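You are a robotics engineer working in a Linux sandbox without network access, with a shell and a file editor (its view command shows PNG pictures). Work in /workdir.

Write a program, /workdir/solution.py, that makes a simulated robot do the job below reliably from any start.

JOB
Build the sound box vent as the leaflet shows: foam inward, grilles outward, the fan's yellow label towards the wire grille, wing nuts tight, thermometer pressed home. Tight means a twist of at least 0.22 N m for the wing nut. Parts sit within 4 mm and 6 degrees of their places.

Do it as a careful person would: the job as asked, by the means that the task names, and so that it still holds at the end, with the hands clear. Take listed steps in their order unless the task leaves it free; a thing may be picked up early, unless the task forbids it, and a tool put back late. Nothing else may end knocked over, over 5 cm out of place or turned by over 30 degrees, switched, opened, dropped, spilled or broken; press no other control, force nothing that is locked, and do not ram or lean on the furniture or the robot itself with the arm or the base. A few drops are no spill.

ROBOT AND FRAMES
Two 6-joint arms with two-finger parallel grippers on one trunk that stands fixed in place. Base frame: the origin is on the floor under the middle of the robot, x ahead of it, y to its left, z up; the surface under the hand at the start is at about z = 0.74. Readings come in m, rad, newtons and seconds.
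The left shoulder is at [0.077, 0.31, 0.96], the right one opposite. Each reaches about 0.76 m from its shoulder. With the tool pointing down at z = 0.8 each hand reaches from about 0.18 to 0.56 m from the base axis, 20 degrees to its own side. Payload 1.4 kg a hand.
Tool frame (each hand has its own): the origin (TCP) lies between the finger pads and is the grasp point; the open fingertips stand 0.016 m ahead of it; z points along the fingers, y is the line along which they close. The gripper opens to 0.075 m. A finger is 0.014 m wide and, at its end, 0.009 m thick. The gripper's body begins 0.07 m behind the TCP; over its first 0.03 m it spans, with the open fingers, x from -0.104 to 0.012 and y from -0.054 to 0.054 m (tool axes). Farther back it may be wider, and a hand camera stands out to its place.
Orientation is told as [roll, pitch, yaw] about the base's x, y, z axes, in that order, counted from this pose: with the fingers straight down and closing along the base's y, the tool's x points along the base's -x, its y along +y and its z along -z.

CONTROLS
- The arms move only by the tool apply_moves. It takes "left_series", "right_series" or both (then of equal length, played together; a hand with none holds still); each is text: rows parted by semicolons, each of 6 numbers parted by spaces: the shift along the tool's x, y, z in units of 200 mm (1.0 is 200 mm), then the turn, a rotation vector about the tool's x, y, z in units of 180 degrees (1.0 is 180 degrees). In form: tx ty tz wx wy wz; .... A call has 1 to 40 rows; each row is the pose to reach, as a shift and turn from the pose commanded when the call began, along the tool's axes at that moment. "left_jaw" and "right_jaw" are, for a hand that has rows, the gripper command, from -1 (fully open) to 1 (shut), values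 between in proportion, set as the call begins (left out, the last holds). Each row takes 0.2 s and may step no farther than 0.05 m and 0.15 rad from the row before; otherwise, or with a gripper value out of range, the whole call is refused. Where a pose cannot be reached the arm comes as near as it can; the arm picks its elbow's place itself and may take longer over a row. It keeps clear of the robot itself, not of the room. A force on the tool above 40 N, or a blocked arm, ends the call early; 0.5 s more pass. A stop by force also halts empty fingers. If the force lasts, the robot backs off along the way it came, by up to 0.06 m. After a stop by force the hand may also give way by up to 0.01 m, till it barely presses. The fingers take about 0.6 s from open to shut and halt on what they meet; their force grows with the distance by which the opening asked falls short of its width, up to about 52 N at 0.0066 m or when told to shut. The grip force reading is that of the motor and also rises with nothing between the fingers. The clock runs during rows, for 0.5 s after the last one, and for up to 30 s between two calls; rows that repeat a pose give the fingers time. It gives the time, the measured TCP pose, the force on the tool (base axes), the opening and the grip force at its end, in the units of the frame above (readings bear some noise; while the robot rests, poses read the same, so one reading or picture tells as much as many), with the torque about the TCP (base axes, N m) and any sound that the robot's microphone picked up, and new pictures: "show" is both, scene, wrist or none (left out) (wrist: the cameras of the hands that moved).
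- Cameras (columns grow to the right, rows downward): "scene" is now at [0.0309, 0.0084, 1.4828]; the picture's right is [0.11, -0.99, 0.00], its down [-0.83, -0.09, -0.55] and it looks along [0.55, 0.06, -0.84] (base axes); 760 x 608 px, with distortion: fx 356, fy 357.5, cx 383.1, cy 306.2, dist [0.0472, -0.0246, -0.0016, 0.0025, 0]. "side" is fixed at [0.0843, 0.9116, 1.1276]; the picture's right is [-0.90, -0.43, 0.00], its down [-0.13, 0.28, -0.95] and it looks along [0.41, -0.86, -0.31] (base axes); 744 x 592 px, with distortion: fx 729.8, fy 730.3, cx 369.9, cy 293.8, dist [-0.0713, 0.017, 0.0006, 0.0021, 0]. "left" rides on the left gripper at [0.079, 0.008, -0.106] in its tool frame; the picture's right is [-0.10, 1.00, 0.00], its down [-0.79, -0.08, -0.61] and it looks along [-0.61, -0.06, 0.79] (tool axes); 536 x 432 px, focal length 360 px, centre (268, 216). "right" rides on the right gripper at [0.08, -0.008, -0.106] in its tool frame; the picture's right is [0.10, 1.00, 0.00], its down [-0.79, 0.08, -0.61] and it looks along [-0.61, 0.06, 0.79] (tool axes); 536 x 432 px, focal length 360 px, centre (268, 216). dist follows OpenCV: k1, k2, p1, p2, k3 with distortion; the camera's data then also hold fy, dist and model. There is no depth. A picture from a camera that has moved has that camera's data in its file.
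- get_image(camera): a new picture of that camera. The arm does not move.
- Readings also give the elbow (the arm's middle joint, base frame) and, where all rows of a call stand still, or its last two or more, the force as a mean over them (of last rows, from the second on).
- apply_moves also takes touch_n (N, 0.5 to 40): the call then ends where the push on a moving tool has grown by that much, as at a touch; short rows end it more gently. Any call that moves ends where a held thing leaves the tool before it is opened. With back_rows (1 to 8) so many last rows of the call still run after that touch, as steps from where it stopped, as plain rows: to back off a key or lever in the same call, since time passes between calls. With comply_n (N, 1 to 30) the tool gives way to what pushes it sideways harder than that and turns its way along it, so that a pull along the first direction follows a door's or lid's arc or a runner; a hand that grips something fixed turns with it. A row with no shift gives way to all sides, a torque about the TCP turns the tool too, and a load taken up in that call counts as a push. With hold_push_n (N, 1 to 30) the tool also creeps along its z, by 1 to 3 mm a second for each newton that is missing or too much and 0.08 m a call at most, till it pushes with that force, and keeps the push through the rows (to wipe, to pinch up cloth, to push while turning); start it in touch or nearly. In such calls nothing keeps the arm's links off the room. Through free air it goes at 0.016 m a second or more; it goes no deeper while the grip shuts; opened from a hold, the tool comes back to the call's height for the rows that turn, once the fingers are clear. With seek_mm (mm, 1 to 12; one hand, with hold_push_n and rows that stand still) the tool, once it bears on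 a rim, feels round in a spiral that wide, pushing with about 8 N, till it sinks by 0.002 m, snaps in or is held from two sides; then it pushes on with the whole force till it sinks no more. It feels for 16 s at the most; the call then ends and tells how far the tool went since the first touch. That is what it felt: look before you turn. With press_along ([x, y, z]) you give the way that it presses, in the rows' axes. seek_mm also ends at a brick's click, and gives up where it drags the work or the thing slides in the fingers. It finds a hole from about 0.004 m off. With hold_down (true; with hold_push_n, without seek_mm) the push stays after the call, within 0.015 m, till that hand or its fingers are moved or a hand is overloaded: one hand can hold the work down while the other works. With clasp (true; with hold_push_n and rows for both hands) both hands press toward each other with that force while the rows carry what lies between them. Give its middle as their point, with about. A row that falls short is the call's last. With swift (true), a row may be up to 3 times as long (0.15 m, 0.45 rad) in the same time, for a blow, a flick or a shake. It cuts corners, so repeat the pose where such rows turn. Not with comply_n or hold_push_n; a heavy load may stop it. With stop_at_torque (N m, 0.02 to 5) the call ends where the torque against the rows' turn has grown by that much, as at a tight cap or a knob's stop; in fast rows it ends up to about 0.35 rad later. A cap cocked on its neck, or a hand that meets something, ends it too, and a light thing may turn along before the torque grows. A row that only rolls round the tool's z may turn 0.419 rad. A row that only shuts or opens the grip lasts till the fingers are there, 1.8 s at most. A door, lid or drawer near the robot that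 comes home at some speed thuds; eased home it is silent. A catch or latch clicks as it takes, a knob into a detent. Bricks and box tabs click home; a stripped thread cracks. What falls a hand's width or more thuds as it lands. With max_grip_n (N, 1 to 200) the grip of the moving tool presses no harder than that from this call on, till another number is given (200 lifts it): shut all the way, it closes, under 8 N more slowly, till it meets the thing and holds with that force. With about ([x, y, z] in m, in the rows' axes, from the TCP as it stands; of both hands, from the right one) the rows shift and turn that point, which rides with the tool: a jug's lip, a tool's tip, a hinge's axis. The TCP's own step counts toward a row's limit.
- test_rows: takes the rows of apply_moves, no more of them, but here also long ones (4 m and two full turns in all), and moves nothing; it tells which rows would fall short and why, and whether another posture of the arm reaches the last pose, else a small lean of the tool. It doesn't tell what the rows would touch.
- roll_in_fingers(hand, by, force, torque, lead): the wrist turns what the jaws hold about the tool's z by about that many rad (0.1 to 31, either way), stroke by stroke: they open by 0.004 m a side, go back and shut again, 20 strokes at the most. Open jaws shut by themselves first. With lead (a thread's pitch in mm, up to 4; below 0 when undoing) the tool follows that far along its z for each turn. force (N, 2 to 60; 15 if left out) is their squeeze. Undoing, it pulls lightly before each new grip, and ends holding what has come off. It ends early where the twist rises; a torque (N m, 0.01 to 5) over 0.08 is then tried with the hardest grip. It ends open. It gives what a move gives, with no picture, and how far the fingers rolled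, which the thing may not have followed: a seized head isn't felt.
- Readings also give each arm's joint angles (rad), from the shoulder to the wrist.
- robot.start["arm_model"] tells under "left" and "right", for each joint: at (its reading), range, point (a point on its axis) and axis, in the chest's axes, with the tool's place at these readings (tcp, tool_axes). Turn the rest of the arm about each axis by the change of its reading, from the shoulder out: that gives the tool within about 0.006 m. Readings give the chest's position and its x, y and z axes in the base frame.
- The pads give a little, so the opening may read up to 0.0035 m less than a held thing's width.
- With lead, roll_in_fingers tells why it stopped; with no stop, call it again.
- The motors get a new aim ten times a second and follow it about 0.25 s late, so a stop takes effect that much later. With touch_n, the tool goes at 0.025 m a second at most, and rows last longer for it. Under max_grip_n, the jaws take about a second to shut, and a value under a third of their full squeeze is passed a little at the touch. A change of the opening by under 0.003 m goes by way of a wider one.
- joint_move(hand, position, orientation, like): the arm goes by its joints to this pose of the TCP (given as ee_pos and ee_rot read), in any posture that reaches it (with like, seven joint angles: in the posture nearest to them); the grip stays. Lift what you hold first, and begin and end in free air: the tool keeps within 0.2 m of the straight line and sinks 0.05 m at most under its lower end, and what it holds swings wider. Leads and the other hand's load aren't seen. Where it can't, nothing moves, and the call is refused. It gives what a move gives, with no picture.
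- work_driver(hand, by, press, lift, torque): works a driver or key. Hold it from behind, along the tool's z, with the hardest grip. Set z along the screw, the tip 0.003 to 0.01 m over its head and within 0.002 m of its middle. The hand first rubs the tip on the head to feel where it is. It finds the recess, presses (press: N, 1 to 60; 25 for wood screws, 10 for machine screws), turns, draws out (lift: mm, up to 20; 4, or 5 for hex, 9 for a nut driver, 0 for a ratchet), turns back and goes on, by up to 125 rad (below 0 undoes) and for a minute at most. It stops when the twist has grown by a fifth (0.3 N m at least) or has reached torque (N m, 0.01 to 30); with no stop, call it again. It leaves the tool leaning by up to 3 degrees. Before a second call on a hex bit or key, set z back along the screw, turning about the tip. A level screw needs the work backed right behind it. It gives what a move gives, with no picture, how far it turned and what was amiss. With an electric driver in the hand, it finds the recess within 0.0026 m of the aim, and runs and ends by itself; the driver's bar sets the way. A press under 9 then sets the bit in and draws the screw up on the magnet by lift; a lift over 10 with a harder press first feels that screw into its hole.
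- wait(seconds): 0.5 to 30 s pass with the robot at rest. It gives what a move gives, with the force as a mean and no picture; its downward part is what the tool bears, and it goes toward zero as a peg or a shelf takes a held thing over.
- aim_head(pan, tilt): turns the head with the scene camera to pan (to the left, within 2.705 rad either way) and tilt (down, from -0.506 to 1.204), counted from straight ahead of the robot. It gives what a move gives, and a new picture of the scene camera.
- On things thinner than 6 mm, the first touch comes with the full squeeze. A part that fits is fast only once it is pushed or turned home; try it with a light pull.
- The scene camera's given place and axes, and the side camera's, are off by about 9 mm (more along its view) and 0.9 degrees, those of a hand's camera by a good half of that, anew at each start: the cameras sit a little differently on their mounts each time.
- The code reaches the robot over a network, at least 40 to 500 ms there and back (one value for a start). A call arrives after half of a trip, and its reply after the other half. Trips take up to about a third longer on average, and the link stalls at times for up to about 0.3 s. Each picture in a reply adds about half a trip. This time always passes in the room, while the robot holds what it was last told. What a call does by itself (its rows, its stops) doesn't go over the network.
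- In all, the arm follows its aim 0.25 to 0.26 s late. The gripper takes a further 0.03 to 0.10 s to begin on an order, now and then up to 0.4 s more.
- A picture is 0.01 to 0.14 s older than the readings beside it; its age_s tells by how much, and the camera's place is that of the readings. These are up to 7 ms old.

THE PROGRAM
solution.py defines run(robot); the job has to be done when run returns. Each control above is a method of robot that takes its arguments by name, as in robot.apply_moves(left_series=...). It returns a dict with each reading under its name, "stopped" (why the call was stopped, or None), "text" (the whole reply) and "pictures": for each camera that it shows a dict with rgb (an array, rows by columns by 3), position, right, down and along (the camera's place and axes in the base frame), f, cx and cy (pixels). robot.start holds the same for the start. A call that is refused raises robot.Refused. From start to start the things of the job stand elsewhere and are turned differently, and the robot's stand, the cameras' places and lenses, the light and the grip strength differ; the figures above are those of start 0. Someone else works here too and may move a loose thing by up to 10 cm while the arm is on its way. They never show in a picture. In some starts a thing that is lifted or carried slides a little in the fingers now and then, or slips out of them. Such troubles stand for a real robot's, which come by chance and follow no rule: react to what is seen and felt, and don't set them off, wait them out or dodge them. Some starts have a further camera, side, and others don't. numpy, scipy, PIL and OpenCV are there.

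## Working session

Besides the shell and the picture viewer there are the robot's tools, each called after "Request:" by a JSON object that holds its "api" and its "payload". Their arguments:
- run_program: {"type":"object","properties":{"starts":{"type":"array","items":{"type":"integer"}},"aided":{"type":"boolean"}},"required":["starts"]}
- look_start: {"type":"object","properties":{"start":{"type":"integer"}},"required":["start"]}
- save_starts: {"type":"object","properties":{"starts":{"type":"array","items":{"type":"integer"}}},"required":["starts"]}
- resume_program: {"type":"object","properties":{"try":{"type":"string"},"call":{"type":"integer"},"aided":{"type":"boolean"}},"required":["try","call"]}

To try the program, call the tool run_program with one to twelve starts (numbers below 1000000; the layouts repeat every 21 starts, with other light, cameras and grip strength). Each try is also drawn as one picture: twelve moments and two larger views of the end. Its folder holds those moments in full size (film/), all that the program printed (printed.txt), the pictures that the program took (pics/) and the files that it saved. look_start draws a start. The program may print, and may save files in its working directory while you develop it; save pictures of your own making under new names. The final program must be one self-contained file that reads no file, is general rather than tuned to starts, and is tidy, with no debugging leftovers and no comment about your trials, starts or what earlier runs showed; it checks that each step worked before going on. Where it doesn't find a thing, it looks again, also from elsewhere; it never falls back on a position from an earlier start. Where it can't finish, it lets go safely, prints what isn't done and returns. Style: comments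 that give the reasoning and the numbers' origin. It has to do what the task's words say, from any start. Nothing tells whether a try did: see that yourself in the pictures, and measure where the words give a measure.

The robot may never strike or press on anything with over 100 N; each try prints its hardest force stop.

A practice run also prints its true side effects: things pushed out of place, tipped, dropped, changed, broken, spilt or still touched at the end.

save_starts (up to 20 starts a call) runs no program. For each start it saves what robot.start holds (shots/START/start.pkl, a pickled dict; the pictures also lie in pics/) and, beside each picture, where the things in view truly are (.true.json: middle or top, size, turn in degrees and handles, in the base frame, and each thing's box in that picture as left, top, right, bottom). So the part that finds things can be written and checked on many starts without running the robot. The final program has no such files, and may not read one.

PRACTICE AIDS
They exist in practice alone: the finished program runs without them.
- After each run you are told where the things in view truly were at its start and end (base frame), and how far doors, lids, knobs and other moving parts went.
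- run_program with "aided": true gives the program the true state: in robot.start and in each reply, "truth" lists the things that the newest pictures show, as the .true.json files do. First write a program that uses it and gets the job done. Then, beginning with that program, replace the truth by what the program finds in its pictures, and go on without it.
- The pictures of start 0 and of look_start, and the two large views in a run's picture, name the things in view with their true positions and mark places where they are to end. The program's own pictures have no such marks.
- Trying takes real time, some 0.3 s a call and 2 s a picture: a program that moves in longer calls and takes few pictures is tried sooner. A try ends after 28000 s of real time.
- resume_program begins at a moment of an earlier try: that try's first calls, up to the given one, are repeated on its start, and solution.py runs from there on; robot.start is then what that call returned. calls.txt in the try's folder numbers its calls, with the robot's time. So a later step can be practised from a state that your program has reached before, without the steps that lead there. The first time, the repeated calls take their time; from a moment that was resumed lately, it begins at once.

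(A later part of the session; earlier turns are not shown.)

```bash
cd /workdir; cat dev/k2.py; cat dev/xlog.py; cat dev/lib.py
```

```text
# ---------------------------------------------------------------------------------------------
# The kit, measured from pictures (mm). A panel's origin is the middle of its shoulder, with x along it,
# z up and its marked side (grille, foam or label) towards +y; so a seated panel's origin lies on its board.

TABLE_Z = 0.74
TALL, TAB, LID = 85, 11, 9
STUDS = [(x, y) for x in (-138, 138) for y in (-73, 73)]
STUD_TOP = 116


def slot(x, y, long, wide, across=False):
    a, b = (wide, long) if across else (long, wide)
    return box(SLOT, (x - a / 2, x + a / 2), (y - b / 2, y + b / 2), (-1, 0.02))


def panel(material, length, tab, *faces, tall=TALL):
    return Shape(box(material, length, 12, (0, tall)), box(material, tab, 12, (-TAB, 0)), *faces)


def wing(side):
    outline = [(5, 3), (5, 8.6), (9.6, 17.2), (16.8, 17.2), (18.7, 12.2), (15.1, 5.3), (9, 3)]
    return CHROME, np.array([[side * x, y, z] for x, z in outline for y in (-1.8, 1.8)], float)


# Where the leaflet puts each panel on the floor: x, y (mm) and the way its marked side faces (degrees of yaw).
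SEATS = {"baffle": [(-52, 14, 90), (-2, -14, 90), (48, 14, 90)], "fan": [(98, 0, -90)], "filter": [(-100, 0, 90)],
         "louvre": [(-140, 0, 90)], "grille": [(140, 0, -90)], "wall": [(0, 56, 180), (0, -56, 0)]}
# How the kit comes on its rack, whose shallow slots hold it 2 mm high, and on its tray.
RACKED = {"filter": [(0, 0, 0, 2)], "louvre": [(-118, 0, 180, 2)], "grille": [(118, 0, 180, 2)],
          "wall": [(0, 115, 0, 2), (0, 170, 0, 2)]}
RACK_BAFFLES = [(x, 57.3, 0, 2) for x in (-105.7, 0, 105.7)]
ON_TRAY = {kind: [(x, y, 0) for y in (82.5, 27.5, -27.5, -82.5)] for kind, x in (("buffer", -75), ("nut", -15))}
PROBE_HOLE = (72, 0)

SHAPES = {
    "floor": Shape(box(WOOD, 320, 170, (-18, 0)), slot(98, 0, 82, 27.3, True),
                   *[slot(x, y, 121.3, 13.8) for x, y, _ in SEATS["wall"]],
                   *[slot(x, y, 37.6, 13.6, True) for kind in ("baffle", "filter", "louvre", "grille") for x, y, _ in SEATS[kind]],
                   *[rod(METAL, 5.7, (0, STUD_TOP - 0.5), at, sides=8) for at in STUDS]),
    "lid": Shape(box(WOOD, 320.5, 170.5, (0.5, LID)), box(WOOD, (-49.5, 34.5), 20.4, (LID, 29)),
                 *[rod(HOLE, 8.2, (8, LID + 0.02), at, sides=8) for at in STUDS], rod(HOLE, 5.6, (8, LID + 0.02), PROBE_HOLE, sides=8)),
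    "rack": Shape(box(WOOD, 332.5, (-25, 197), (-18, 0)), *[slot(x, y, 37.6, 13.6) for x, y, *_ in RACK_BAFFLES]),
    "tray": Shape(box(WOOD, 241, 231, (-37, 0))),
    "baffle": panel(WOOD, 60, 36, *[box(DARK, 58, (6 * side, 10.5 * side), (1, 82.3)) for side in (1, -1)], tall=84.3),
    "filter": panel(BLUE, 88, 36),
    "louvre": panel(WOOD, 88, 36, rod(METAL, 74, (6, 9), (0, 42), 1), rod(OTHER, 63, (-6.02, -5), (0, 42), 1)),
    "grille": panel(WOOD, 88, 36, rod(OTHER, 72, (6, 9), (0, 42), 1), rod(OTHER, 63, (-6.02, -5), (0, 42), 1)),
    "wall": panel(WOOD, 292, 120, box(DARK, 286, (6, 10.4), (0.5, 83))),
    "fan": Shape(box(DARK, 79.8, 24.9, (-12, 67.8)), rod(YELLOW, 32, (11, 12.47), (0, 28), 1)),
    "buffer": Shape(rod(DARK, 22, (0, 8))),
    "nut": Shape(rod(CHROME, 14, (0, 9), sides=12), wing(1), wing(-1)),
    "thermometer": Shape(rod(CHROME, 39.5, (0, 11.3), sides=20), rod(DIAL, 37, (10.5, 11.32)), rod(CHROME, 4.9, (-30, 0), sides=8)),
    "leaflet": Shape(box(PAPER, 4, 414, (0, 302))),
}
LEAFLET_LEAN = 26.6 * DEG


def place(x, y, yaw=0, z=0):
    return flat_pose(x * MM, y * MM, z * MM, yaw * DEG)


# ---- development only ----
import pickle, time, traceback, io, zlib, types, os
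np.set_printoptions(suppress=True, linewidth=250, precision=2)
def _f(x):
    if isinstance(x, (float, np.floating)): return '%.4g' % x if abs(x) < .1 else '%.2f' % x
    if isinstance(x, np.ndarray): return '[' + ' '.join('%.1f' % v for v in x.ravel()) + ']'
    if isinstance(x, (tuple, list)): return '(' + ' '.join(map(_f, x)) + ')'
    return str(x)
def say(*a):
    with open('out.txt', 'a') as f: print(*map(_f, a), file=f)
class Logged:
    def __init__(s, robot, n=0):
        s.r = robot; s.start = robot.start; s.Refused = robot.Refused; s.n = n; s.cap = 1e9; s.truth = {}; s.log = []; s.note(robot.start)
    def note(s, o):
        s.t = o.get('t', getattr(s, '__dict__').get('t', 0))
        if 'truth' in o and o.get('pictures'): s.truth = o['truth']
    def __getattr__(s, name):
        def f(**k):
            if s.t > s.cap: raise RuntimeError('step takes too long')
            s.n += 1; o = getattr(s.r, name)(**k); s.note(o)
            s.log.append((s.n, name, k, {a: b for a, b in o.items() if a != 'pictures'}))
            if o.get('pictures'): s.pic = o['pictures']
            for key in o:
                if 'reach' in key or 'sound' in key or 'heard' in key or key == 'stopped' and o[key]: say('   !!', s.n, key, str(o[key])[:150])
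            return o
        return f
_known = lambda: {**{'shape ' + k: v for k, v in SHAPES.items()}, **{k: v for k, v in globals().items() if isinstance(v, type) and v.__module__ == Rig.__module__}}
def dumps(job):
    ids = {id(v): k for k, v in _known().items()}; ids[id(job.rig.robot)] = 'robot'
    class P(pickle.Pickler):
        def persistent_id(s, o): return ids.get(id(o))
    b = io.BytesIO(); P(b).dump(job); return zlib.compress(b.getvalue(), 1)
def loads(b, robot=None):
    known = _known(); known['robot'] = robot or 'robot'
    class U(pickle.Unpickler):
        def persistent_load(s, k): return known[k]
    return U(io.BytesIO(zlib.decompress(b))).load()
def snap(job, picture, thing=None):
    R = job.rig.robot; cam = [k for k, a in job.arms.items() if a.camera is picture.camera] or ['scene']
    open('snap_%03d.pkl' % R.n, 'wb').write(pickle.dumps((cam[0], {k: cv2.imencode('.png', v)[1] if k == 'rgb' else v for k, v in R.pic[cam[0]].items()}, dumps(job))))
    say('      @%d' % R.n) if thing is None else None
NAMES = dict(floor='vent floor', lid='vent lid', baffle='foam baffle', fan='cooling fan', filter='blue dust filter', louvre='louvre panel', grille='wire grille panel', wall='side wall', buffer='rubber buffer', nut='wing nut', thermometer='thermometer')
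def tell(job, thing):
    tr = [t for t in job.rig.robot.truth if NAMES[thing.name] in t['name']]
    if tr:
        c = carry(thing.pose, thing.shape.centre); t = min(tr, key=lambda t: np.linalg.norm(t['centre'] - c))
        say('   truth', thing.name, np.array(t['centre']) * 1e3, t['yaw'], t['tilt'], 'belief off', (c - t['centre']) * 1e3)
STEP_CAP = 420
def wanted(job, k):
    if MODE == 'full': return True
    if k in (3, 4, 5):
        bs = [b for b in job.room.things['baffle'] if b not in job.seated]
        if any(b.pose[2, 2] < .5 or middle(b)[0] > .74 for b in bs): return True
    if k == 6 and job.room.things['fan'][0].pose[2, 2] < .5: return True
    return k in MODE
def run(robot):
    fails = 0
    R = Logged(robot); job = Job(R)
    try:
        S = job.steps()
        for k in (range(len(S)) if MODE == 'full' else sorted(range(len(S)), key=lambda k: MODE.index(k) if k in MODE and k > 12 else k - 100)):
            step = S[k][1]
            if k and not wanted(job, k): continue
            say('== step', k, getattr(step, 'args', ''), 'call', R.n, 'cpu', time.process_time(), 't', R.t)
            R.cap = min(R.t + (STEP_CAP * (1 + (k == 27)) if MODE == "full" else 270), 3200)
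            try: step()
            except Exception as e:
                say('FAILED', k, traceback.format_exc()[-700:]); fails += 1
                if fails >= 3 or MODE != "full" or k in (0, 1, 2, 10, 11, 12): break
                R.cap = R.t + 100; job.give_up()
        R.cap = 1e9; job.give_up()
        say('== end call', R.n, 't', R.t)
    except Exception:
        say(traceback.format_exc())
    finally:
        pickle.dump(R.log, open('log.pkl', 'wb'))
# loads the pieces into one namespace, plus drawing helpers
import os,pickle,json,glob,sys
for _k in sorted(glob.glob('/workdir/dev/k[0-9].py')): exec(compile(open(_k).read(),_k,'exec'))
np.set_printoptions(suppress=True,linewidth=170,precision=3)
def cam_pose(p): 
    R=np.stack([p['right'],p['down'],p['along']],1); u,_,v=np.linalg.svd(R); return pose(p['position'],u@v)
def read_pose(o,h): return pose(o[h+'_ee_pos'],Rotation.from_euler('xyz',o[h+'_ee_rot']).as_matrix()@DOWN)
def draw(world,pic,things,sc=2,rot=None,col=(0,255,255),im=None):
    if im is None: im=cv2.resize(np.clip(pic.rgb,0,255).astype(np.uint8)[...,::-1],None,fx=sc,fy=sc,interpolation=cv2.INTER_CUBIC)
    s=world.outline(pic,things,3)
    for p in s['pixel']:
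        x,y=((p+.5)*sc-.5).round().astype(int); im[y,x]=col
        if sc>=2: im[y,min(x+1,im.shape[1]-1)]=col
    return im
def sheet(ims,cols,out):
    H=max(i.shape[0] for i in ims);W=max(i.shape[1] for i in ims); rows=(len(ims)+cols-1)//cols
    o=np.zeros((rows*H,min(cols,len(ims))*W,3),np.uint8)
    for k,i in enumerate(ims): o[k//cols*H:k//cols*H+i.shape[0],k%cols*W:k%cols*W+i.shape[1]]=i
    cv2.imwrite(out,o)
def flip(im): return im[::-1,::-1].copy()
def bundle(views,builders,par,free,rounds=3,prior=3.,first_tries=100,verbose=True):
    """views: list of (world,pic,things); builders: {node name: f(par)->list of solids}"""
    free=list(free); par=dict(par); p0=np.array([par[k] for k in free],float)
    covs=[v[0].cov.copy() for v in views]; T0=[[n.T.copy() for n in v[0].nodes] for v in views]
    for it in range(rounds):
        shapes={k:Shape(*f(par)) for k,f in builders.items()}
        dC={}
        for k,f in builders.items():
            base=np.vstack([c for _,c in f(par)]); dC[k]=np.stack([(np.vstack([c for _,c in f({**par,p:par[p]+.01})])-base)*100*MM for p in free],-1)
        H=np.eye(len(free))/prior**2; g=-(np.array([par[k] for k in free])-p0)/prior**2; qs=[];rs=[]
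        for (w,pic,things),cov,Ts in zip(views,covs,T0):
            for n in w.nodes:
                if n.name in shapes: n.shape=shapes[n.name]
            w.cov=cov.copy() if it==0 else cov*1.0
            q=fit(w,pic,things,tries=first_tries if it==0 else 1,spacing=5); qs.append(q)
            if q<=0: continue
            s=dict(w.last); s['pixel']=pic.project(s['X'])
            push=np.stack([((pic.project(s["X"]+1e-5*e)-s["pixel"])*s["across"]).sum(1) for e in np.eye(3)],1)*1e5
            Jp=np.zeros((len(push),len(free)))
            for num in np.unique(s['owner']):
                n=w.nodes[num]
                if n.name not in shapes: continue
                m=s['owner']==num; X=carry(inv(n.pose),s['X'][m]); e=n.shape.edges; d=e[:,1]-e[:,0]
                t=np.clip(((X[:,None]-e[:,0])*d).sum(2)/(d*d).sum(1),0,1); k=np.linalg.norm(X[:,None]-e[:,0]-t[...,None]*d,axis=2).argmin(1); t=t[np.arange(len(X)),k]
                i=[np.linalg.norm(e[k,j][:,None]-n.shape.corners,axis=2).argmin(1) for j in(0,1)]
                dX=(1-t)[:,None,None]*dC[n.name][i[0]]+t[:,None,None]*dC[n.name][i[1]]
                Jp[m]=np.einsum('ij,ijk->ik',push[m]@n.pose[:3,:3],dX)
            val,vec=np.linalg.eigh(cov); Lc=vec[:,val>1e-14]*np.sqrt(val[val>1e-14])
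            A=w.slopes(pic,s)@Lc; wt=np.exp(-.5*(s['off']/1.5)**2)*(s['found']>.05)*s['length']/20/.25
            r=s['off']; Haa=(A.T*wt)@A+np.eye(A.shape[1]); Hap=(A.T*wt)@Jp; K=np.linalg.solve(Haa,Hap)
            H+=(Jp.T*wt)@Jp-Hap.T@K; g+=(Jp.T*wt)@r-K.T@((A.T*wt)@r); rs.append(np.sqrt(wt@r**2/wt.sum()))
        d=np.linalg.solve(H,g)
        for k,v in zip(free,d): par[k]+=v
        if verbose: print('round',it,'q %.3f'%np.mean(qs),'rms %.3f'%np.mean(rs),'step %.2f'%np.abs(d).max())
    sd=np.sqrt(np.diag(np.linalg.inv(H)))
    if verbose: print(', '.join('%s %.2f(%.2f)'%(k,par[k],e) for k,e in zip(free,sd)))
    return par
class Fake:
    def __init__(s,log): s.start=log[0][2]
def say(*a): print(*[round(float(x),2) if isinstance(x,(float,np.floating)) else np.round(x,2) if isinstance(x,tuple) else x for x in a])
_say=say
exec(open('/workdir/dev/xlog.py').read()); 
def say(*a): print(*map(_f,a))
def snap(*a): pass
def rundir(r): return glob.glob('/workdir/runs/%s*'%r)[0]
def load_snap(r,n):
    d=rundir(r); cam,data,b=pickle.load(open(f'{d}/snap_{n:03d}.pkl','rb')); job=loads(b); job.world.__dict__.setdefault('casts',{})
    if 'rgb' in data: data['rgb']=cv2.imdecode(data['rgb'],1)
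    else: data['rgb']=cv2.imread(sorted(glob.glob(f'{d}/pics/*.png'))[6+sorted(glob.glob(f'{d}/snap*')).index(f'{d}/snap_{n:03d}.pkl')])[...,::-1].copy()
    return job,Picture(data,job.arms[cam].camera if cam in job.arms else job.rig.head),job.arms.get(cam)
def load_state(r,n):
    job=loads(pickle.load(open(f'{rundir(r)}/state_{n:03d}.pkl','rb'))[1]); job.world.__dict__.setdefault('casts',{}); return job
def refresh(job):
    for n in job.world.nodes:
        if n.shape is not None and n.name not in SHAPES and n.shape.material.max()>=10 and not hasattr(n.shape,'ok'):
            n.shape.ok=1
            if n.name in('link','hand','camera','finger') and n.shape.material.max()==10: n.shape.material=np.where(n.shape.material==10,OTHER,n.shape.material)
    return job
```

```bash
cd /workdir; cat dev/k4.py
```

```text
# ---------------------------------------------------------------------------------------------
# Finding the things.

def sweep(attitudes, spots, yaws):
    """Every attitude (a pose at the table's origin), at every spot (x, y), turned by every yaw."""
    turned = (pose(R=turn(2, np.asarray(yaws, float)))[:, None] @ np.array(attitudes)).reshape(-1, 4, 4)
    return (pose(np.insert(np.asarray(spots, float), 2, 0, axis=1))[:, None] @ turned).reshape(-1, 4, 4)


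def patch(middle, radius, step):
    line = np.arange(-round(radius / step), round(radius / step) + 1) * step
    grid = np.stack(np.meshgrid(line, line), -1).reshape(-1, 2)
    return grid[np.linalg.norm(grid, axis=1) <= radius + 1e-6] + middle[:2]


def resting(shape, R, level):
    """The pose with attitude R at which a shape's lowest corner lies at the given level."""
    return pose([0, 0, level - (shape.corners @ R.T)[:, 2].min()], R)


# How things can come to lie, other than upright: turns about their x and y axes (degrees).
FACE_DOWN, FACE_UP, ON_END, ON_OTHER_END = (-90, 0), (90, 0), (0, 90), (0, -90)
LYING = dict(baffle=[FACE_UP, ON_END], filter=[FACE_UP, ON_END], louvre=[FACE_UP, FACE_DOWN, ON_END, ON_OTHER_END],
             grille=[FACE_UP, FACE_DOWN, ON_END, ON_OTHER_END], wall=[FACE_UP, FACE_DOWN], fan=[FACE_UP, FACE_DOWN],
             buffer=[(90, 0)], nut=[(90, 0), (122, 0)], thermometer=[(a, 0) for a in (92, 60, 35, 10, 180)])


def attitudes(kind, level=TABLE_Z, leaning=False):
    """The ways in which a thing can rest on a flat surface, the usual one first; or a panel may also be leaning on something."""
    if kind == "leaflet":
        return [pose([0, 0, level], turn(1, LEAFLET_LEAN))]
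    ways = [(0, 0)] * (kind != "thermometer") + LYING.get(kind, []) + [(a, 0) for a in (-56, -28, 28, 56) if leaning and kind in SEATS]
    return [resting(SHAPES[kind], turn(0, a * DEG) @ turn(1, b * DEG), level) for a, b in ways]


# The table as a half-space, and the plate that carries the arms (measured from the side camera's pictures).
GROUND = Shape(box(GREEN, 4000, 4000, (-200, 0)), box(OTHER, (-100, 158), 1040, (75, 153)))
SEATED = spread(0.4, 0.2, 0.7, 0.6)
NOWHERE = up(-5)
BOARDS = ("rack", "tray", "floor", "lid")
COMES_ON = dict(baffle="rack", fan="tray", thermometer="tray")
# What gives a thing away in a picture: a material, about how high that lies (mm), and how finely to search (mm).
SIGNS = dict(rack=(BLUE, 60, 12), leaflet=(PAPER, 0, 25), tray=(WOOD, 38, 15), floor=(WOOD, 18, 15), lid=(WOOD, 9, 15),
             fan=(DARK, 35, 12), baffle=(DARK, 40, 8), filter=(BLUE, 30, 10), louvre=(WOOD, 20, 12), grille=(WOOD, 20, 12),
             wall=(WOOD, 20, 15), buffer=(DARK, 7, 4), nut=(CHROME, 8, 4), thermometer=(CHROME, 15, 6))


def about(point, axis, degrees):
    return pose(point) @ pose(R=turn(axis, np.array(degrees) * DEG)) @ pose(-point)


def twins(kind):
    """The turns that leave a thing looking nearly as it did: in a panel's plane, and end for end."""
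    centre = SHAPES[kind].centre
    if kind == "leaflet":
        # Its printed lines also pass for its edges, so it is tried farther along them.
        return [flat_pose(0, step * np.array([-2, -1, 1, 2]), 0, 0) for step in (0.025, 0.008)]
    found = [about(centre, 2, (90, 180, 270) if kind == "tray" else (180,))] * (kind in ("tray", "floor", "lid", *SEATS))
    if kind in SEATS and kind != "fan":
        found.insert(0, about(np.array([0, 0, TALL * MM / 2]), 1, (180,) if kind in ("baffle", "wall") else (90, 180, 270)))
    return found


def middle(thing):
    return carry(thing.pose, thing.shape.centre)


def sits(thing, T, within):
    """Whether a thing is that near the pose T; how a round one is turned, or a two-faced one, does not matter."""
    off = gap(T, thing.pose)
    if thing.name in ("baffle", "filter") and T[:3, 1] @ thing.pose[:3, 1] < 0:
        off = gap(T @ place(0, 0, 180), thing.pose)
    if thing.name in ("buffer", "nut", "thermometer"):
        off[3:] = np.linalg.norm(T[:3, 2] - thing.pose[:3, 2]), 0, 0
    return (np.abs(off) < within).all()


class Room:
    def __init__(self, rig):
        self.rig, self.world, self.things = rig, rig.world, {}
        self.table = Node(self.world, "table", None, up(TABLE_Z))

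    def add(self, kind, parent=None, T=None, sigma=None):
        thing = Node(self.world, kind, parent, NOWHERE if T is None else T, sigma, SHAPES[kind])
        # What does not ride on a board has to be seen from close by before it is taken.
        thing.sure = parent is not None
        self.things.setdefault(kind, []).append(thing)
        return thing

    def at_rest(self, without=()):
        return [thing for things in self.things.values() for thing in things
                if thing.name != "leaflet" and not any(node in without for node in thing.line)]

    def obstacles(self, without=(), arm=None):
        """The boxes of the table, of all things but these and what rides on them, and of an arm."""
        frames, half = boxes([(up(TABLE_Z), GROUND)] + [(thing.pose, thing.shape) for thing in self.at_rest(without) + self.things["leaflet"]])
        if arm:
            more = arm.boxes(arm.q)
            frames, half = np.vstack([frames, more[0]]), np.vstack([half, more[1] + 0.01])
        return frames, half

    def on_level(self, picture, pixels, z):
        origin, rays = picture.camera.pose[:3, 3], picture.rays(np.asarray(pixels, float))
        return (origin + rays * (z - origin[2]) / np.minimum(rays[:, 2:], -1e-3))[:, :2]

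    def find_table(self, picture):
        green = cv2.morphologyEx((picture.suits[..., GREEN] > 0.6).astype(np.uint8), cv2.MORPH_OPEN, np.ones((3, 3)))
        _, labels, stats, _ = cv2.connectedComponentsWithStats(cv2.dilate(green, np.ones((25, 25))))
        # The rim is drawn in by 5 px (12 mm), about what the camera's own error may put it out by.
        green = cv2.erode(green, np.ones((11, 11))) * (labels == 1 + stats[1:, cv2.CC_STAT_AREA].argmax())
        pixels = np.argwhere(green)[::3, ::-1]
        rim = cv2.approxPolyDP(cv2.convexHull(pixels.astype(np.int32)), 2, True)[:, 0]
        self.rim = picture.rays(rim.astype(float)) @ picture.camera.pose[:3, :3]
        self.place_table()

    def place_table(self):
        """Lay the rim on the table's plane, by what is now known of the head camera's pose."""
        eye, rays = self.rig.head.pose[:3, 3], self.rim @ self.rig.head.pose[:3, :3].T
        self.outline = (eye + rays * (TABLE_Z - eye[2]) / np.minimum(rays[:, 2:], -1e-3))[:, :2]
        corners = np.array([[x, y, z] for x, y in self.outline / MM for z in (-30, 0)], float)
        self.table.shape = Shape((GREEN, corners))

    def on_table(self, spots, margin):
        """Which of the spots lie that far within the table's rim."""
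        sides = self.table.shape.planes[np.abs(self.table.shape.planes[:, 2]) < 0.5]
        return (spots[..., :2] @ sides[:, :2].T + sides[:, 3]).max(-1) < -margin

    def ground(self, spots, without=None):
        """The height of the table, or of the board that lies there, at each spot."""
        level = np.full(len(spots), TABLE_Z)
        for board in self.at_rest([without]):
            if board.name in BOARDS:
                corners = board.shape.corners[:8]
                local = carry(inv(board.pose), np.insert(spots, 2, board.pose[2, 3], axis=1))[:, :2]
                over = ((local > corners.min(0)[:2]) & (local < corners.max(0)[:2])).all(1)
                level = np.where(over, np.maximum(level, board.pose[2, 3] + corners[:, 2].max()), level)
        return level

    def slots(self, kind):
        """The slots, as (board, pose on it), in which a panel of this kind can stand."""
        rack, floor = self.things["rack"][0], self.things["floor"][0]
        if kind == "wall":
            found = [(rack, at) for at in RACKED[kind]] + [(floor, at) for at in SEATS[kind]]
        elif kind == "fan":
            found = [(floor, at) for at in SEATS[kind]]
        else:
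            found = [(rack, at) for at in RACK_BAFFLES + RACKED["filter"] + RACKED["louvre"] + RACKED["grille"]]
            found += [(floor, at) for at in SEATS[kind] + [(x, y, 0) for x in (-30, 0, 30) for _, y, _ in SEATS["wall"]]]
        return [(board, place(*at) @ place(0, 0, a)) for board, at in found for a in (0, 180)]

    def odd_spots(self, picture, thing):
        """Spots on the table under pixels that have the thing's colour and that nothing known accounts for."""
        material, height, step = SIGNS[thing.name]
        mask = cv2.morphologyEx((picture.suits[..., material] > 0.5).astype(np.uint8), cv2.MORPH_OPEN, np.ones((3, 3)))
        pixels, found = np.argwhere(mask)[:, ::-1], []
        hidden = [node for node in self.world.nodes if thing in node.line]
        levels = np.unique(self.ground(patch(self.outline.mean(0), 0.8, 0.08), thing).round(2))
        for level in [TABLE_Z] if thing.name in BOARDS + ("leaflet",) else levels:
            z = level + height * MM
            spots = np.unique(np.round(self.on_level(picture, pixels, z) / (step * MM)), axis=0) * step * MM
            spots = spots[self.on_table(spots, -0.005)]
            if thing.name not in BOARDS + ("leaflet",):
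                spots = spots[np.abs(self.ground(spots, thing) - level) < 0.007]
            if thing.name == "thermometer":
                # The leaflet is as white as the dial, and its outline is known only roughly.
                leaflet = self.things["leaflet"][0]
                spots = spots[(np.abs(carry(inv(leaflet.pose), np.insert(spots, 2, z, axis=1))[:, :2]) > [0.025, 0.26]).any(1)]
            seen = picture.project(np.insert(spots, 2, z, axis=1))
            known = self.world.cast(picture.camera.pose[:3, 3], picture.rays(seen), hidden)[2]
            found.append(spots[picture.suit(seen, known) < 0.5])
        return np.vstack(found)

    def find(self, picture, thing, near=None, seats=(), avoid=(), askew=False):
        """Find a thing, with what rides on it, anywhere or within 15 cm of a point, but not at the points to avoid.
        It may lie in one of the seats, or (askew) lean on something. Returns the match's merit."""
        kind, shape, spots = thing.name, thing.shape, self.odd_spots(picture, thing)
        board = kind in BOARDS + ("leaflet",)
        if near is not None:
            spots = np.vstack([spots[np.linalg.norm(spots - near[:2], axis=1) < 0.15], patch(near, 0.01, 0.01)])
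        poses = sweep(attitudes(kind, leaning=askew), spots, np.arange(0, 360, 360 if kind == "buffer" and not askew else 7.5 if board else 15) * DEG)
        if not board:
            poses[:, :2, 3] -= carry(poses, shape.centre)[:, :2] - poses[:, :2, 3]
            poses[:, 2, 3] += self.ground(carry(poses, shape.centre)[:, :2], thing) - TABLE_Z
        slots = (self.slots(kind) if kind in SEATS else []) + [(seat.parent, seat.T) for seat in seats]
        likely = np.array([holder.pose @ T for holder, T in slots] + [thing.pose])
        likely = likely[(likely[:, 2, 3] > 0) & (near is None or np.linalg.norm(likely[:, :2, 3] - near[:2], axis=1) < 0.15)]
        poses = np.vstack([poses, likely])
        centres = carry(poses, shape.centre)

        def prior(T):
            """A thing mostly rests in its usual way, best of all in a slot or where it was, and near the board that it comes on."""
            at, upright = carry(T, shape.centre), T[:, 2, 2]
            known = (np.linalg.norm(at[:, None] - carry(likely, shape.centre), axis=2) < 0.016) & (
                np.abs(np.abs(T[:, None, 2, :3]) - np.abs(likely[:, 2, :3])).max(2) < 0.3) & (upright[:, None] * likely[:, 2, 2] > -0.5)
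            sunk = carry(T, shape.corners)[..., 2].min(1) < self.ground(at[:, :2], thing) - 0.006
            bonus = np.where(known.any(1), 0.5, 0.3 * (upright > 0.9) * (kind != "thermometer") - 0.5 * (upright < -0.9) - 0.5 * sunk * (kind in SEATS))
            if kind in COMES_ON and near is None:
                bonus -= np.clip(8 * (np.linalg.norm(at - middle(self.things[COMES_ON[kind]][0]), axis=1) - 0.28), 0, 1)
            return bonus

        # No guess may lie within another thing, or a seated panel would be taken for its lost twin.
        free = np.all([node.shape.distance(carry(inv(node.pose), centres)) > 0.002 for node in self.at_rest([thing]) if not board]
                      + [np.linalg.norm(centres - point, axis=1) > 0.06 for point in avoid] + [centres[:, 2] > 0], 0)
        if not free.any():
            return 0
        riders = {node: node.shape for node in self.at_rest() if node.parent is thing}
        thing.shape = Shape(*shape.solids, *[solid for node in riders for solid in node.shape.moved(node.T)])
        for node in riders:
            node.shape = None
        sigma = spread(8, 0.3, 0.05, 2.5) if board else spread(0.6 * SIGNS[kind][2], 0.5, 0.3, 8)
        if kind == "thermometer" or askew and not board:
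            sigma = spread(0.6 * SIGNS[kind][2], 1 + 60 * shape.radius, 7, 8)
        merit = hunt(self.world, picture, thing, poses[free], sigma, 6 if near is None else 4, prior, twins(kind))
        for node, own in {**riders, thing: shape}.items():
            node.shape = own
        self.read_marks(picture, thing)
        if kind == "thermometer":
            # It is round, so its x axis may as well be level.
            thing.T = thing.T @ flat_pose(0, 0, 0, math.atan2(-thing.pose[2, 0], thing.pose[2, 1]))
        fitting = [(holder, T) for holder, T in slots if sits(thing, holder.pose @ T, spread(6, 3, 5, 8))]
        if fitting:
            thing.put(*fitting[-1], SEATED)
        elif not board:
            # What reaches into another part has most likely borrowed that part's edges.
            others = boxes([(node.pose, node.shape) for node in self.at_rest([thing]) if node.name not in BOARDS])
            merit -= 1.0 * (clearance(boxes([(thing.pose[None], shape)]), others)[0] < -0.005)
        say("   find", kind, bool(thing.parent), merit, *self.world.note, len(poses), middle(thing) * 1e3, thing.pose[:3, 2], yaw_of(thing.pose) / DEG)
        return merit

    def read_marks(self, picture, thing):
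        """Make sure which way round a thing lies whose outline hardly tells. False if the picture does not show it."""
        read = {"fan": self.read_label, "lid": self.read_hole}.get(thing.name)
        return not read or read(picture, thing)

    def read_label(self, picture, fan):
        """Turn the fan's pose round if the colour of its hub says so. False if the hub does not show well."""
        eye = picture.camera.pose[:3, 3]
        facing = unit(eye - middle(fan)) @ fan.pose[:3, 1]
        hub = fan.shape.centre + np.insert(patch(np.zeros(2), 0.009, 0.003), 1, math.copysign(0.0125, facing), axis=1)
        pixels = picture.project(carry(fan.pose, hub))
        shows = picture.inside(pixels) & (self.world.cast(eye, picture.rays(pixels))[1] == self.world.nodes.index(fan))
        if abs(facing) < 0.3 or shows.mean() < 0.7:
            return False
        if (picture.suit(pixels[shows], YELLOW).mean() > 0.3) != (facing > 0):
            fan.put(fan.parent, fan.T @ place(0, 0, 180), spread(2, 0.5, 0.5, 2), True)
        return True

    def read_hole(self, picture, lid):
        """Turn the lid's pose round if the thermometer's hole shows at its other end. False if that stays unclear."""
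        eye, dips = picture.camera.pose[:3, 3], []
        for end in (1, -1):
            spots = carry(lid.pose, np.insert(patch(end * MM * np.array(PROBE_HOLE), 0.008, 0.001), 2, LID * MM, axis=1))
            pixels = picture.project(spots)
            shows = picture.inside(pixels) & (self.world.cast(eye, spots - eye)[0] > 0.99)
            # The hole, an eighth of this patch, takes over 35 % of the wood's red away; grain and noise under 8 %.
            red = picture.rgb[(*np.rint(pixels[shows]).astype(int).T[::-1], 0)]
            dips.append(1 - np.percentile(red, 4) / np.median(red) if shows.mean() > 0.8 else 0.2)
        self.world.dips = dips  # DEV
        if dips[1] > dips[0] + 0.12:
            lid.put(lid.parent, lid.T @ place(0, 0, 180), spread(1.5, 0.3, 0.1, 0.5), True)
        return abs(dips[1] - dips[0]) > 0.12

    def survey(self, picture):
        """Find all things in the head's picture, the large ones first."""
        self.find_table(picture)
        for kind, contents in (("rack", RACKED), ("leaflet", {}), ("tray", ON_TRAY), ("floor", {}), ("lid", {})):
            board = self.add(kind)
            for name, places in contents.items():
                for at in places:
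                    self.add(name, board, place(*at), SEATED if kind == "rack" else spread(1.5, 0.1, 0.1, 2))
            self.find(picture, board)
        for kind in ("fan", "baffle", "baffle", "baffle", "thermometer"):
            merit = self.find(picture, thing := self.add(kind))
        # The thermometer is small and mirrors the table; a weak match would only stand in the way as a phantom.
        if merit < 1.8:
            thing.put(None, NOWHERE @ self.things["tray"][0].pose, np.zeros(6))
```

```bash
cd /workdir; cat dev/k5.py
```

```text
# ---------------------------------------------------------------------------------------------
# Choosing grips, hands and places to regrip.

X, Y, Z = np.eye(3)
# The corners of a fingertip, in the tool's axes (mm).
TIP = np.array([[8.3, 0, 15.6], [-4.2, 0, 15.6], [-11.1, 0, 9.3]])
BEAM = Shape(box(OTHER, 30, 30, 30))
Grip = collections.namedtuple("Grip", "pose width cost skew", defaults=[0.0])


def pinch(point, across, toward, depth=0.0):
    """The tool's pose (from mm) closing along `across`, the fingers pointing along `toward`,
    with the point that far ahead of the TCP."""
    return pose((point - depth * toward) * MM, np.stack([np.cross(across, toward), across, toward], -1))


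def slant(degrees, way=X):
    """Straight down, leant towards a level direction."""
    return way * math.sin(degrees * DEG) - Z * math.cos(degrees * DEG)


def tip_pinch(across, tilt, above=1.5):
    """A pinch of a small thing that stands on its origin, the fingertips that far (mm) above its base."""
    T = pinch(np.zeros(3), across, slant(tilt, np.cross(Z, across)))
    tips = carry(T, TIP * MM)
    return pose(-tips[:2].mean(0) * [1, 1, 0] + (above * MM - tips[:, 2].min()) * Z) @ T


def heading(degrees):
    return turn(2, degrees * DEG) @ X


@functools.cache
def grips(kind, dragging=False):
    """The ways to hold a thing, in its own axes, as arrays. The cost says how little a way is liked."""
    low, high = SHAPES[kind].corners.min(0) / MM, SHAPES[kind].corners.max(0) / MM
    ways = []
    for flip, tilt in itertools.product((1, -1), range(-80, 81, 8)):
        lean = (tilt / 45) ** 2
        if kind in SEATS:
            # By an edge, deep enough for the whole pad (it ends 10 mm behind the TCP): the top, or else an end or the foot.
            y, width, end = (low[1] + high[1]) / 2, high[1] - low[1], high[0] - 11
            for x in range(-96, 97, 12) if kind == "wall" else (-end, 0, end):
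                ways.append((pinch(np.array([x, y, high[2] - 12]), flip * Y, slant(tilt)), width, lean + abs(x) / (150 if kind == "wall" else 80)))
            if abs(tilt) <= 48 and tilt % 16 == 0:
                for x, z, a in [(side * end, z, -90 * side) for side in (1, -1) for z in (13, 43)] + [(0, 10, 180)]:
                    ways.append((pinch(np.array([x, y, z]), flip * Y, slant(a + tilt)), width, lean + 1))
        if kind == "lid" and not dragging and abs(tilt) <= 48:
            ways += [(pinch(np.array([-3, 0, z]), flip * Y, slant(tilt)), 20.4, lean + (z - 28) / 5) for z in (28, 32)]
        if abs(tilt) > 40:
            continue
        if kind == "baffle":
            # Across its width, which is the only way when it lies flat.
            for z, side in itertools.product((43, 72), (-88, 0, 88)):
                ways.append((pinch(z * Z, flip * X, slant(side + tilt, Y), 8), 60, 1.5))
        if kind in ("filter", "louvre", "grille"):
            # Lying flat, these are narrow enough for the fingers only across the tab.
            ways += [(pinch(-8 * Z, flip * X, slant(side + tilt, Y), 11), 36, 2.5) for side in (-88, 88)]
        if kind == "floor":
            # By the web between a wall's slot and the board's edge.
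            ways += [(pinch(y * Y + 9 * Z, flip * Y, slant(tilt)), 22.1, lean) for y in (-74, 74)]
        if kind == "lid" and dragging:
            # Leaning across the handle, one fingertip at its foot and the other over its far edge.
            for roll in range(-21, 22, 3):
                R = turn(0, roll * DEG)
                width = 20.4 * R[1, 1] + 19 * abs(R[2, 1])
                tips = np.array([-3, 0, 10]) - np.sign(roll) * (10.2 * Y - width / 2 * R @ Y)
                ways.append((pinch(tips, flip * R @ Y, R @ slant(tilt), 15), width, 3 * lean + abs(roll) / 15))
        if kind == "buffer":
            ways += [(tip_pinch(flip * heading(a), tilt), 22, lean) for a in range(0, 180, 20)]
        if kind == "nut":
            # By the hub, the wings standing out between the fingers, and high enough to clear the buffer in the end.
            ways.append((tip_pinch(flip * Y, tilt, 3), 14, 3 * lean))
        if kind == "thermometer":
            for a in range(0, 180, 30):
                across = flip * heading(a)
                for side in (0, 88, 180, -88):
                    toward = slant(side + tilt, np.cross(Z, across))
                    ways += [(pinch(5.6 * Z, across, toward, depth), 39.5, lean / 4 + depth / 20) for depth in (4, 10)]
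                    # The stem will do to fetch it by.
                    ways += [(pinch(-17 * Z, across, toward, 10), 4.9, 1.5)] * (side != 0 and tilt % 16 == 0)
                # Or the dial between face and back, the fingertips stopping short of the stem.
                if tilt % 16 == 0:
                    ways += [(pinch(5.6 * Z + 13 * across, face * Z, -turn(2, tilt * DEG) @ across, 9), 11.3, 1) for face in (1, -1)]
    poses, widths, costs = map(np.array, zip(*ways))
    return Grip(poses, widths * MM, costs)


class Seat:
    """A place for a thing: a pose on a parent; how deep the thing sinks in after its first touch; how far
    aside (along its y) it comes down; and how far (rad) the hand must be able to turn it there."""

    def __init__(self, parent, T, depth=0.0, aside=0.0, twist=0.0, cost=0.0):
        self.parent, self.T, self.depth, self.aside, self.twist, self.cost = parent, T, depth, aside, twist, cost

    @property
    def pose(self):
        return self.parent.pose @ self.T


def opening_for(width, skew=0.0):
    return np.minimum(width + 0.014 + 0.04 * np.abs(np.sin(skew)), OPENING)


def skewed(thing, T, angle):
    """Tool poses turned on the spot: about the vertical, or about the lid's handle, since the lid has room only to tilt."""
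    axis = thing.pose[:3, 0] if thing.name == "lid" else Z
    return pose(T[..., :3, 3], Rotation.from_rotvec(angle * axis).as_matrix() @ T[..., :3, :3])


def hover(shape, T, obstacles):
    """How far a thing must rise from T to be 12 mm above whatever stands within 20 mm of it."""
    heights = np.arange(0.012, 0.2, 0.004)
    room = clearance(boxes([(up(heights) @ T, shape)]), obstacles, 0.02)
    return next((h for k, h in enumerate(heights) if (room[k:] >= np.minimum(0.02, 0.0115 + heights[k:] - h)).all()), 0.2)


def rise(thing, T, tool):
    """How far the tool must rise for its fingertips to be 15 mm above the thing at T (the floor's studs aside)."""
    corners = thing.shape.corners[:8 if thing.name == "floor" else None]
    return np.maximum(carry(T, corners)[..., 2].max(-1)[..., None] + 0.031 - tool[..., 2, 3], 0.02)


def strain(room):
    """The cost of a posture by the room (rad) it leaves to the joints' ends, which corrections will need."""
    safe = np.maximum(room, 0.01)
    return np.where(room > 0.01, (0.035 / safe) ** 2 + 0.02 / safe, np.inf)


class Planner:
    """Finds the hand, the grip and the stops on the way that bring a thing to one of its goals."""

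    def __init__(self, room, thing, holder=None, dragging=False, variety=0.0):
        self.room, self.thing, self.holder, self.dragging = room, thing, holder, dragging
        self.arms, self.around = list(room.rig.arms.values()), room.obstacles([thing])
        ways = grips(thing.name, dragging)
        ways = ways.pose, ways.width, ways.cost + variety * room.world.random.uniform(size=len(ways.cost))
        if holder:
            ways = (np.concatenate([[v], rest]) for v, rest in zip((inv(thing.pose) @ holder.pose, holder.width, 0), ways))
        self.ways, self.skews = Grip(*ways), {}

    def widen(self):
        """For a thing that lies awkwardly, add the best few of many grips that are strewn about the usual ones."""
        usual, random, count = self.ways, self.room.world.random, 12000
        k = random.integers(len(usual.cost), size=count)
        poses = usual.pose[k] @ nudge(random.uniform(-1, 1, (count, 6)) * [0.012, 0, 0.01, 0, 9 * DEG, 0])
        # The thing must have its full width between the pads at a point 8 mm from their ends.
        pads = poses[:, :3, 3] + 0.0075 * poses[:, :3, 2] + np.array([[[1]], [[-1]]]) * poses[:, :3, 1] * (usual.width[k, None] / 2 - 0.001)
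        tools = self.thing.pose @ poses
        near = np.max([arm.solve(skewed(self.thing, tools, a))[1] for arm in self.arms for a in (-0.4, 0, 0.4)], 0) > 0.01
        ok = np.flatnonzero((self.thing.shape.distance(pads) < 0).all(0) & near & (tools[:, 2, 2] < 0))[:500]
        self.ways = Grip(poses[ok], usual.width[k[ok]], np.minimum(usual.cost[k[ok]], 2) + 2)
        cost = np.min([self.costs(arm, None, True) for arm in self.arms], 0) if len(ok) else np.zeros(0)
        best = np.argsort(cost)[:min(60, np.isfinite(cost).sum())]
        self.ways = Grip(*(np.concatenate([old, new[best]]) for old, new in zip(usual[:3], self.ways)))
        return self

    def grip(self, number, arm=None):
        return Grip(*(v[number] for v in self.ways[:3]), self.skews[arm][number] if arm in self.skews else 0.0)

    def costs(self, arm, seat, exact):
        """The cost of each grip at a seat (None: where the thing is), by reach and (exact) by clearance.
        A thing that stands free may be taken askew, since the closing pads turn it square."""
        if seat or self.thing.parent or self.dragging or self.thing.name in ("buffer", "nut"):
            return self.square_costs(arm, seat, exact)
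        angles = np.array([0, 12, -12, 24, -24, 36, -36][:3 if abs(self.thing.pose[2, 2]) < 0.9 else None]) * DEG / (1 + 2 * (self.thing.name == "lid"))
        cost = np.array([self.square_costs(arm, None, exact, a) + 5 * abs(a) + 0.7 * bool(a) for a in angles])
        self.skews[arm] = angles[cost.argmin(0)]
        return cost.min(0)

    def square_costs(self, arm, seat, exact, skew=0.0):
        thing, ways = self.thing, self.ways
        present = (np.arange(len(ways.cost)) == 0) & bool(self.holder)
        if self.holder and not seat:
            return np.where(present & (arm is self.holder), 0, np.inf)
        place = seat.pose if seat else thing.pose
        tools = skewed(thing, place @ ways.pose, skew)
        lift = rise(thing, place, tools)
        (low, room), (high, more) = arm.solve(tools), arm.solve(up(lift) @ tools)
        room, fine = np.minimum(room, more), 0.0
        if exact and not self.dragging:
            # Clear of all around it: a must on the way down to a seat, and welcome on the way up.
            top, more = arm.solve(up(np.maximum(lift, hover(thing.shape, place, self.around))) @ tools)
            high = np.where(more[:, None] > 0.01, top, high)
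            room, fine = (np.minimum(room, more), 0.0) if seat else (room, 2.0 * (more <= 0.01))
        if seat and seat.depth:
            # A leaning hand aims less well, and its camera sees less of the place.
            fine += 25 * (1 + tools[:, 2, 2]) ** 2
        if seat and seat.twist:
            turned = place @ pose(R=turn(2, np.linspace(-0.05, 1, 8) * seat.twist))[:, None] @ ways.pose
            room = np.minimum(room, arm.solve(up(0.02) @ turned)[1].min(0))
            # A hand that leans by more than 8 degrees wrenches at what it turns; a regrip is better than that.
            fine += 250 * (1 + tools[:, 2, 2])
        cost = np.where((tools[:, 2, 2] < 0.1) & ~(present & (arm is not self.holder)), strain(room) + fine, np.inf)
        ok = np.flatnonzero(np.isfinite(cost))
        if exact and len(ok):
            opening = opening_for(ways.width[ok], skew)
            spare = np.min([clearance(arm.boxes(q[ok], opening), self.around, 0.02) for q in (low, (low + high) / 2, high)], 0)
            if not self.dragging:
                own = clearance(arm.boxes(low[ok], opening), boxes([(place, thing.shape)]), 0.02)
                spare = np.where((own > 0.001 * bool(skew)) | present[ok], spare, -1)
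            if skew and thing.name != "lid":
                swung = clearance(boxes([(np.vstack([[place], tools[ok] @ inv(ways.pose[ok])]) + up(0.006) - up(0), thing.shape)]), self.around)
                spare = np.where(swung[1:] > min(swung[0] - 0.004, 0.002), spare, -1)
            cost[ok] += np.where(spare > 0, 0.003 / (np.abs(spare) + 0.001), np.inf)
            if not seat:
                # From above the thing, the hand's camera should see it past its neighbours.
                eye = (up(lift) @ tools @ arm.camera.read)[ok, :3, 3]
                beam = [(pose(eye + part * (tools[ok, :3, 3] - eye)), BEAM) for part in (0.15, 0.3, 0.45)]
                cost[ok] += 4 * (clearance(boxes(beam), self.around, 0.005) < 0)
        return cost

    def leg(self, goals, rests=(), dearest=1e3):
        """The first leg (arm, grip, seat) of the cheapest way, putting the thing down on the rests to regrip
        where need be. Clearance, which takes long, is reckoned only for the places that the best way uses."""
        seats = [None, *goals, *rests]
        fees = np.array([np.inf] + [seat.cost for seat in seats[1:]])
        # Until it is reckoned, clearance is taken to cost as much as a gap of 2 mm.
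        cost = np.array([[self.costs(arm, seat, False) + 1 for seat in seats] for arm in self.arms])
        checked = set()
        while True:
            to_go = np.where(np.arange(len(seats)) <= len(goals), 0, np.inf)
            for _ in range(3):
                arriving = cost + (to_go + fees)[:, None]
                total = cost + (arriving.min(1) + self.ways.cost + 2)[:, None]
                to_go = np.minimum(to_go, total.min((0, 2)))
            if total[:, 0].min() > dearest:
                return None
            legs, at = [], 0
            while not 0 < at <= len(goals):
                a, g = np.unravel_index(total[:, at].argmin(), total[:, at].shape)
                legs.append((a, g, at, at := arriving[a, :, g].argmin()))
            unchecked = {(a, p) for a, _, *ends in legs for p in ends} - checked
            if not unchecked:
                a, g, _, p = legs[0]
                say("  plan", self.thing.name, [(self.arms[a].name, self.ways.pose[g, :3, 3] * 1e3, self.ways.pose[g, :3, 2], seats[p].parent.name + "%.0f,%.0f,%.0f" % (*seats[p].pose[:2, 3] * 1e3, yaw_of(seats[p].pose) / DEG)) for a, g, _, p in legs], total[:, 0].min(), len(checked), self.grip(g, self.arms[a]).skew / DEG)
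                return self.arms[a], self.grip(g, self.arms[a]), seats[p]
            for a, p in unchecked:
                cost[a, p] = self.costs(self.arms[a], seats[p], True)
            checked |= unchecked

    def meeting(self, goals):
        """A hand-over on the way to a goal: the giver and its grip, the taker and its grip, and the thing's pose in the air."""
        arms, ways, random = self.arms, self.ways, self.room.world.random
        first = np.array([self.costs(arm, None, True) for arm in arms]) + ways.cost
        last = np.min([[self.costs(arm, seat, True) for arm in arms] for seat in goals], 0) + ways.cost
        pairs = []
        for a, g in np.argwhere(first < np.sort(first.ravel())[min(60, first.size - 1)]):
            h = np.flatnonzero(np.isfinite(last[1 - a]))
            giving = boxes(arms[a].parts(ways.pose[g], opening_for(ways.width[g])))
            spare = np.min([clearance(boxes(arms[1 - a].parts(ways.pose[h] @ up(-back), opening_for(ways.width[h]))), giving, 0.02)
                            for back in (0, 0.02)], 0)
            pairs += [(first[a, g] + last[1 - a, k] + 0.01 / s, a, g, k) for k, s in zip(h, spare) if s > 0.003]
        airs = pose(random.uniform([0.27, -0.15, 0.9], [0.45, 0.15, 1.1], (6000, 3)), Rotation.random(6000, random).as_matrix())
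        for _, a, g, h in sorted(pairs)[:40]:
            (q, room), (p, more) = [arm.solve(airs @ ways.pose[k] @ up(np.array([[0], [-0.06]]))) for arm, k in ((arms[a], g), (arms[1 - a], h))]
            room = np.minimum(room, more).min(0)
            for k in np.argsort(-room)[:12]:
                giving, taking = arms[a].boxes(q[:1, k], ways.width[g]), arms[1 - a].boxes(p[:, k], opening_for(ways.width[h]))
                if room[k] > 0.15 and min(clearance(both, self.around).min() for both in (giving, taking)) > 0.03 \
                        and (clearance(taking, (giving[0][0], giving[1])) > [0.002, 0.025]).all():
                    say("  meeting", arms[a].name, ways.pose[g, :3, 1:3].T, ways.pose[h, :3, 1:3].T, airs[k, :3, 3] * 1e3, room[k], q[0, k] / DEG, p[0, k] / DEG)
                    return arms[a], self.grip(g, arms[a]), arms[1 - a], self.grip(h), airs[k]
        return None
```

```bash
cd /workdir; python - <<'E'
import pickle,numpy as np
np.set_printoptions(suppress=True,precision=3,linewidth=200)
for run,n in (('034_start246',278),('033_start239',295),('028_start174',49),('027_start148',113),('021_start85',134),('020_start45',60),('033_start234',921)):
    try: L=pickle.load(open(f'runs/{run}/log.pkl','rb'))
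    except Exception as e: print(run,e); continue
    print(run)
    for e in L:
        if n-2<=e[0]<=n:
            k=e[2]; o=e[3]; h='left'
            rows=k.get(h+'_series','')
            print('  ',e[0],e[1],len(rows.split(';')),rows.split(';')[-1][:50],{a:b for a,b in k.items() if 'series' not in a},o['t'],np.array(o[h+'_ee_pos']),o[h+'_grip_width'],o[h+'_grasp_force'],np.array(o[h+'_wrist_force']))
E
```

```text
034_start246
   276 apply_moves 2  0.000000 0.000000 0.000000 0.000000 0.000000 0.00 {'max_grip_n': 200, 'left_jaw': 1.0} 693.5 [0.412 0.335 0.842] 0.0161 52.9 [1.9 0.8 0.3]
   277 apply_moves 3  -0.038809 0.031971 -0.087044 -0.004004 -0.000037  {} 694.8 [0.412 0.335 0.85 ] 0.0161 53.0 [ 0.1 -0.1 -3.2]
   278 apply_moves 25  -1.871725 -0.287552 0.243534 0.026632 -0.006597 0 {'left_jaw': 1.0} 697.2 [0.459 0.275 0.972] 0.0 30.9 [2.9 0.6 0.2]
033_start239
   293 apply_moves 2  0.000000 0.000000 0.000000 0.000000 0.000000 0.00 {'max_grip_n': 200, 'left_jaw': 1.0} 718.5 [0.509 0.282 0.833] 0.016 56.7 [1.8 0.  4.2]
   294 apply_moves 4  -0.087342 -0.003493 -0.252511 0.001412 -0.018340  {} 720.1 [0.505 0.282 0.85 ] 0.016 56.6 [ 0.4  0.1 -3.5]
   295 apply_moves 19  0.729083 -1.303130 -0.646753 0.087450 -0.008459 0 {'left_jaw': 1.0} 722.3 [0.493 0.218 0.939] 0.0001 27.6 [1.2 0.4 0.9]
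028_start174
   47 apply_moves 2  0.013467 0.014902 0.012826 -0.001180 -0.000148 0. {} 132.8 [0.647 0.063 0.777] 0.0517 0.2 [-2.9  3.4  8.3]
   48 apply_moves 2  0.000000 0.000000 0.000000 0.000000 0.000000 0.00 {'max_grip_n': 6, 'left_jaw': 1.0} 135.9 [0.655 0.061 0.773] 0.0276 6.5 [-3.6  1.7  5.5]
   49 apply_moves 8  0.013519 0.118954 -0.295235 0.020479 -0.028731 -0 {} 138.0 [0.622 0.067 0.791] 0.0171 0.2 [-3.3  1.3  2. ]
027_start148
   111 apply_moves 2  0.026293 0.028602 -0.005120 -0.006230 -0.000649 0 {} 264.2 [0.641 0.054 0.778] 0.0504 0.0 [-4.1  2.7  4.9]
   112 apply_moves 2  0.000000 0.000000 0.000000 0.000000 0.000000 0.00 {'max_grip_n': 6, 'left_jaw': 1.0} 267.4 [0.638 0.054 0.774] 0.0269 6.2 [-5.9  3.7  1.5]
   113 apply_moves 9  -0.056371 0.290887 -0.288967 0.024364 0.003029 0. {} 269.6 [0.594 0.068 0.785] 0.0183 0.5 [-5.   1.3  0.7]
021_start85
   132 apply_moves 2  0.000000 0.000000 0.000000 0.000000 0.000000 0.00 {'max_grip_n': 200, 'left_jaw': 1.0} 390.9 [0.553 0.331 0.831] 0.0201 54.1 [ 1.1  0.5 -0.5]
   133 apply_moves 4  -0.060622 -0.001508 -0.102421 0.000106 0.000783 - {} 392.3 [0.55  0.331 0.847] 0.0201 54.2 [ 0.8  1.4 -2.2]
   134 apply_moves 23  0.766291 -1.452872 -0.382539 -0.023313 0.044126 - {'left_jaw': 1.0} 394.8 [0.527 0.261 0.963] 0.0 39.4 [ 0.4  0.1 -0.1]
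020_start45
   58 apply_moves 2  0.000000 0.000000 0.000000 0.000000 0.000000 0.00 {'max_grip_n': 200, 'left_jaw': 1.0} 171.9 [0.481 0.467 0.83 ] 0.0162 56.4 [2.1 0.6 3.8]
   59 apply_moves 4  -0.057437 0.001572 -0.259531 -0.004717 -0.017505  {} 173.4 [0.479 0.466 0.848] 0.0171 0.9 [ 0.1  0.5 -2.3]
   60 apply_moves 8  0.081014 -0.267034 0.108503 -0.007307 0.027924 0. {'left_jaw': 1.0} 175.8 [0.479 0.414 0.876] 0.0001 32.4 [-0.7 -0.3  0. ]
033_start234
   919 apply_moves 1 -0.017662 -0.015909 0.004354 0.003496 -0.006719 0. {'swift': False, 'stop_at_torque': 0.2} 2367.2 [0.311 0.247 0.885] 0.0132 56.6 [ 0.4  1.4 -2.4]
   920 apply_moves 11  0.088411 0.006663 0.024223 -0.393038 0.013174 0.9 {'swift': True, 'left_jaw': -0.4933333333333334} 2370.9 [0.311 0.255 0.887] 0.0563 0.0 [1.1 0.7 1. ]
   921 apply_moves 38  -0.008033 -0.024091 0.039195 -0.151877 0.001290 0 {'swift': False, 'stop_at_torque': 0.2, 'left_jaw': 1.0} 2374.6 [0.311 0.252 0.889] 0.0003 43.6 [0.  1.4 1.8]
```

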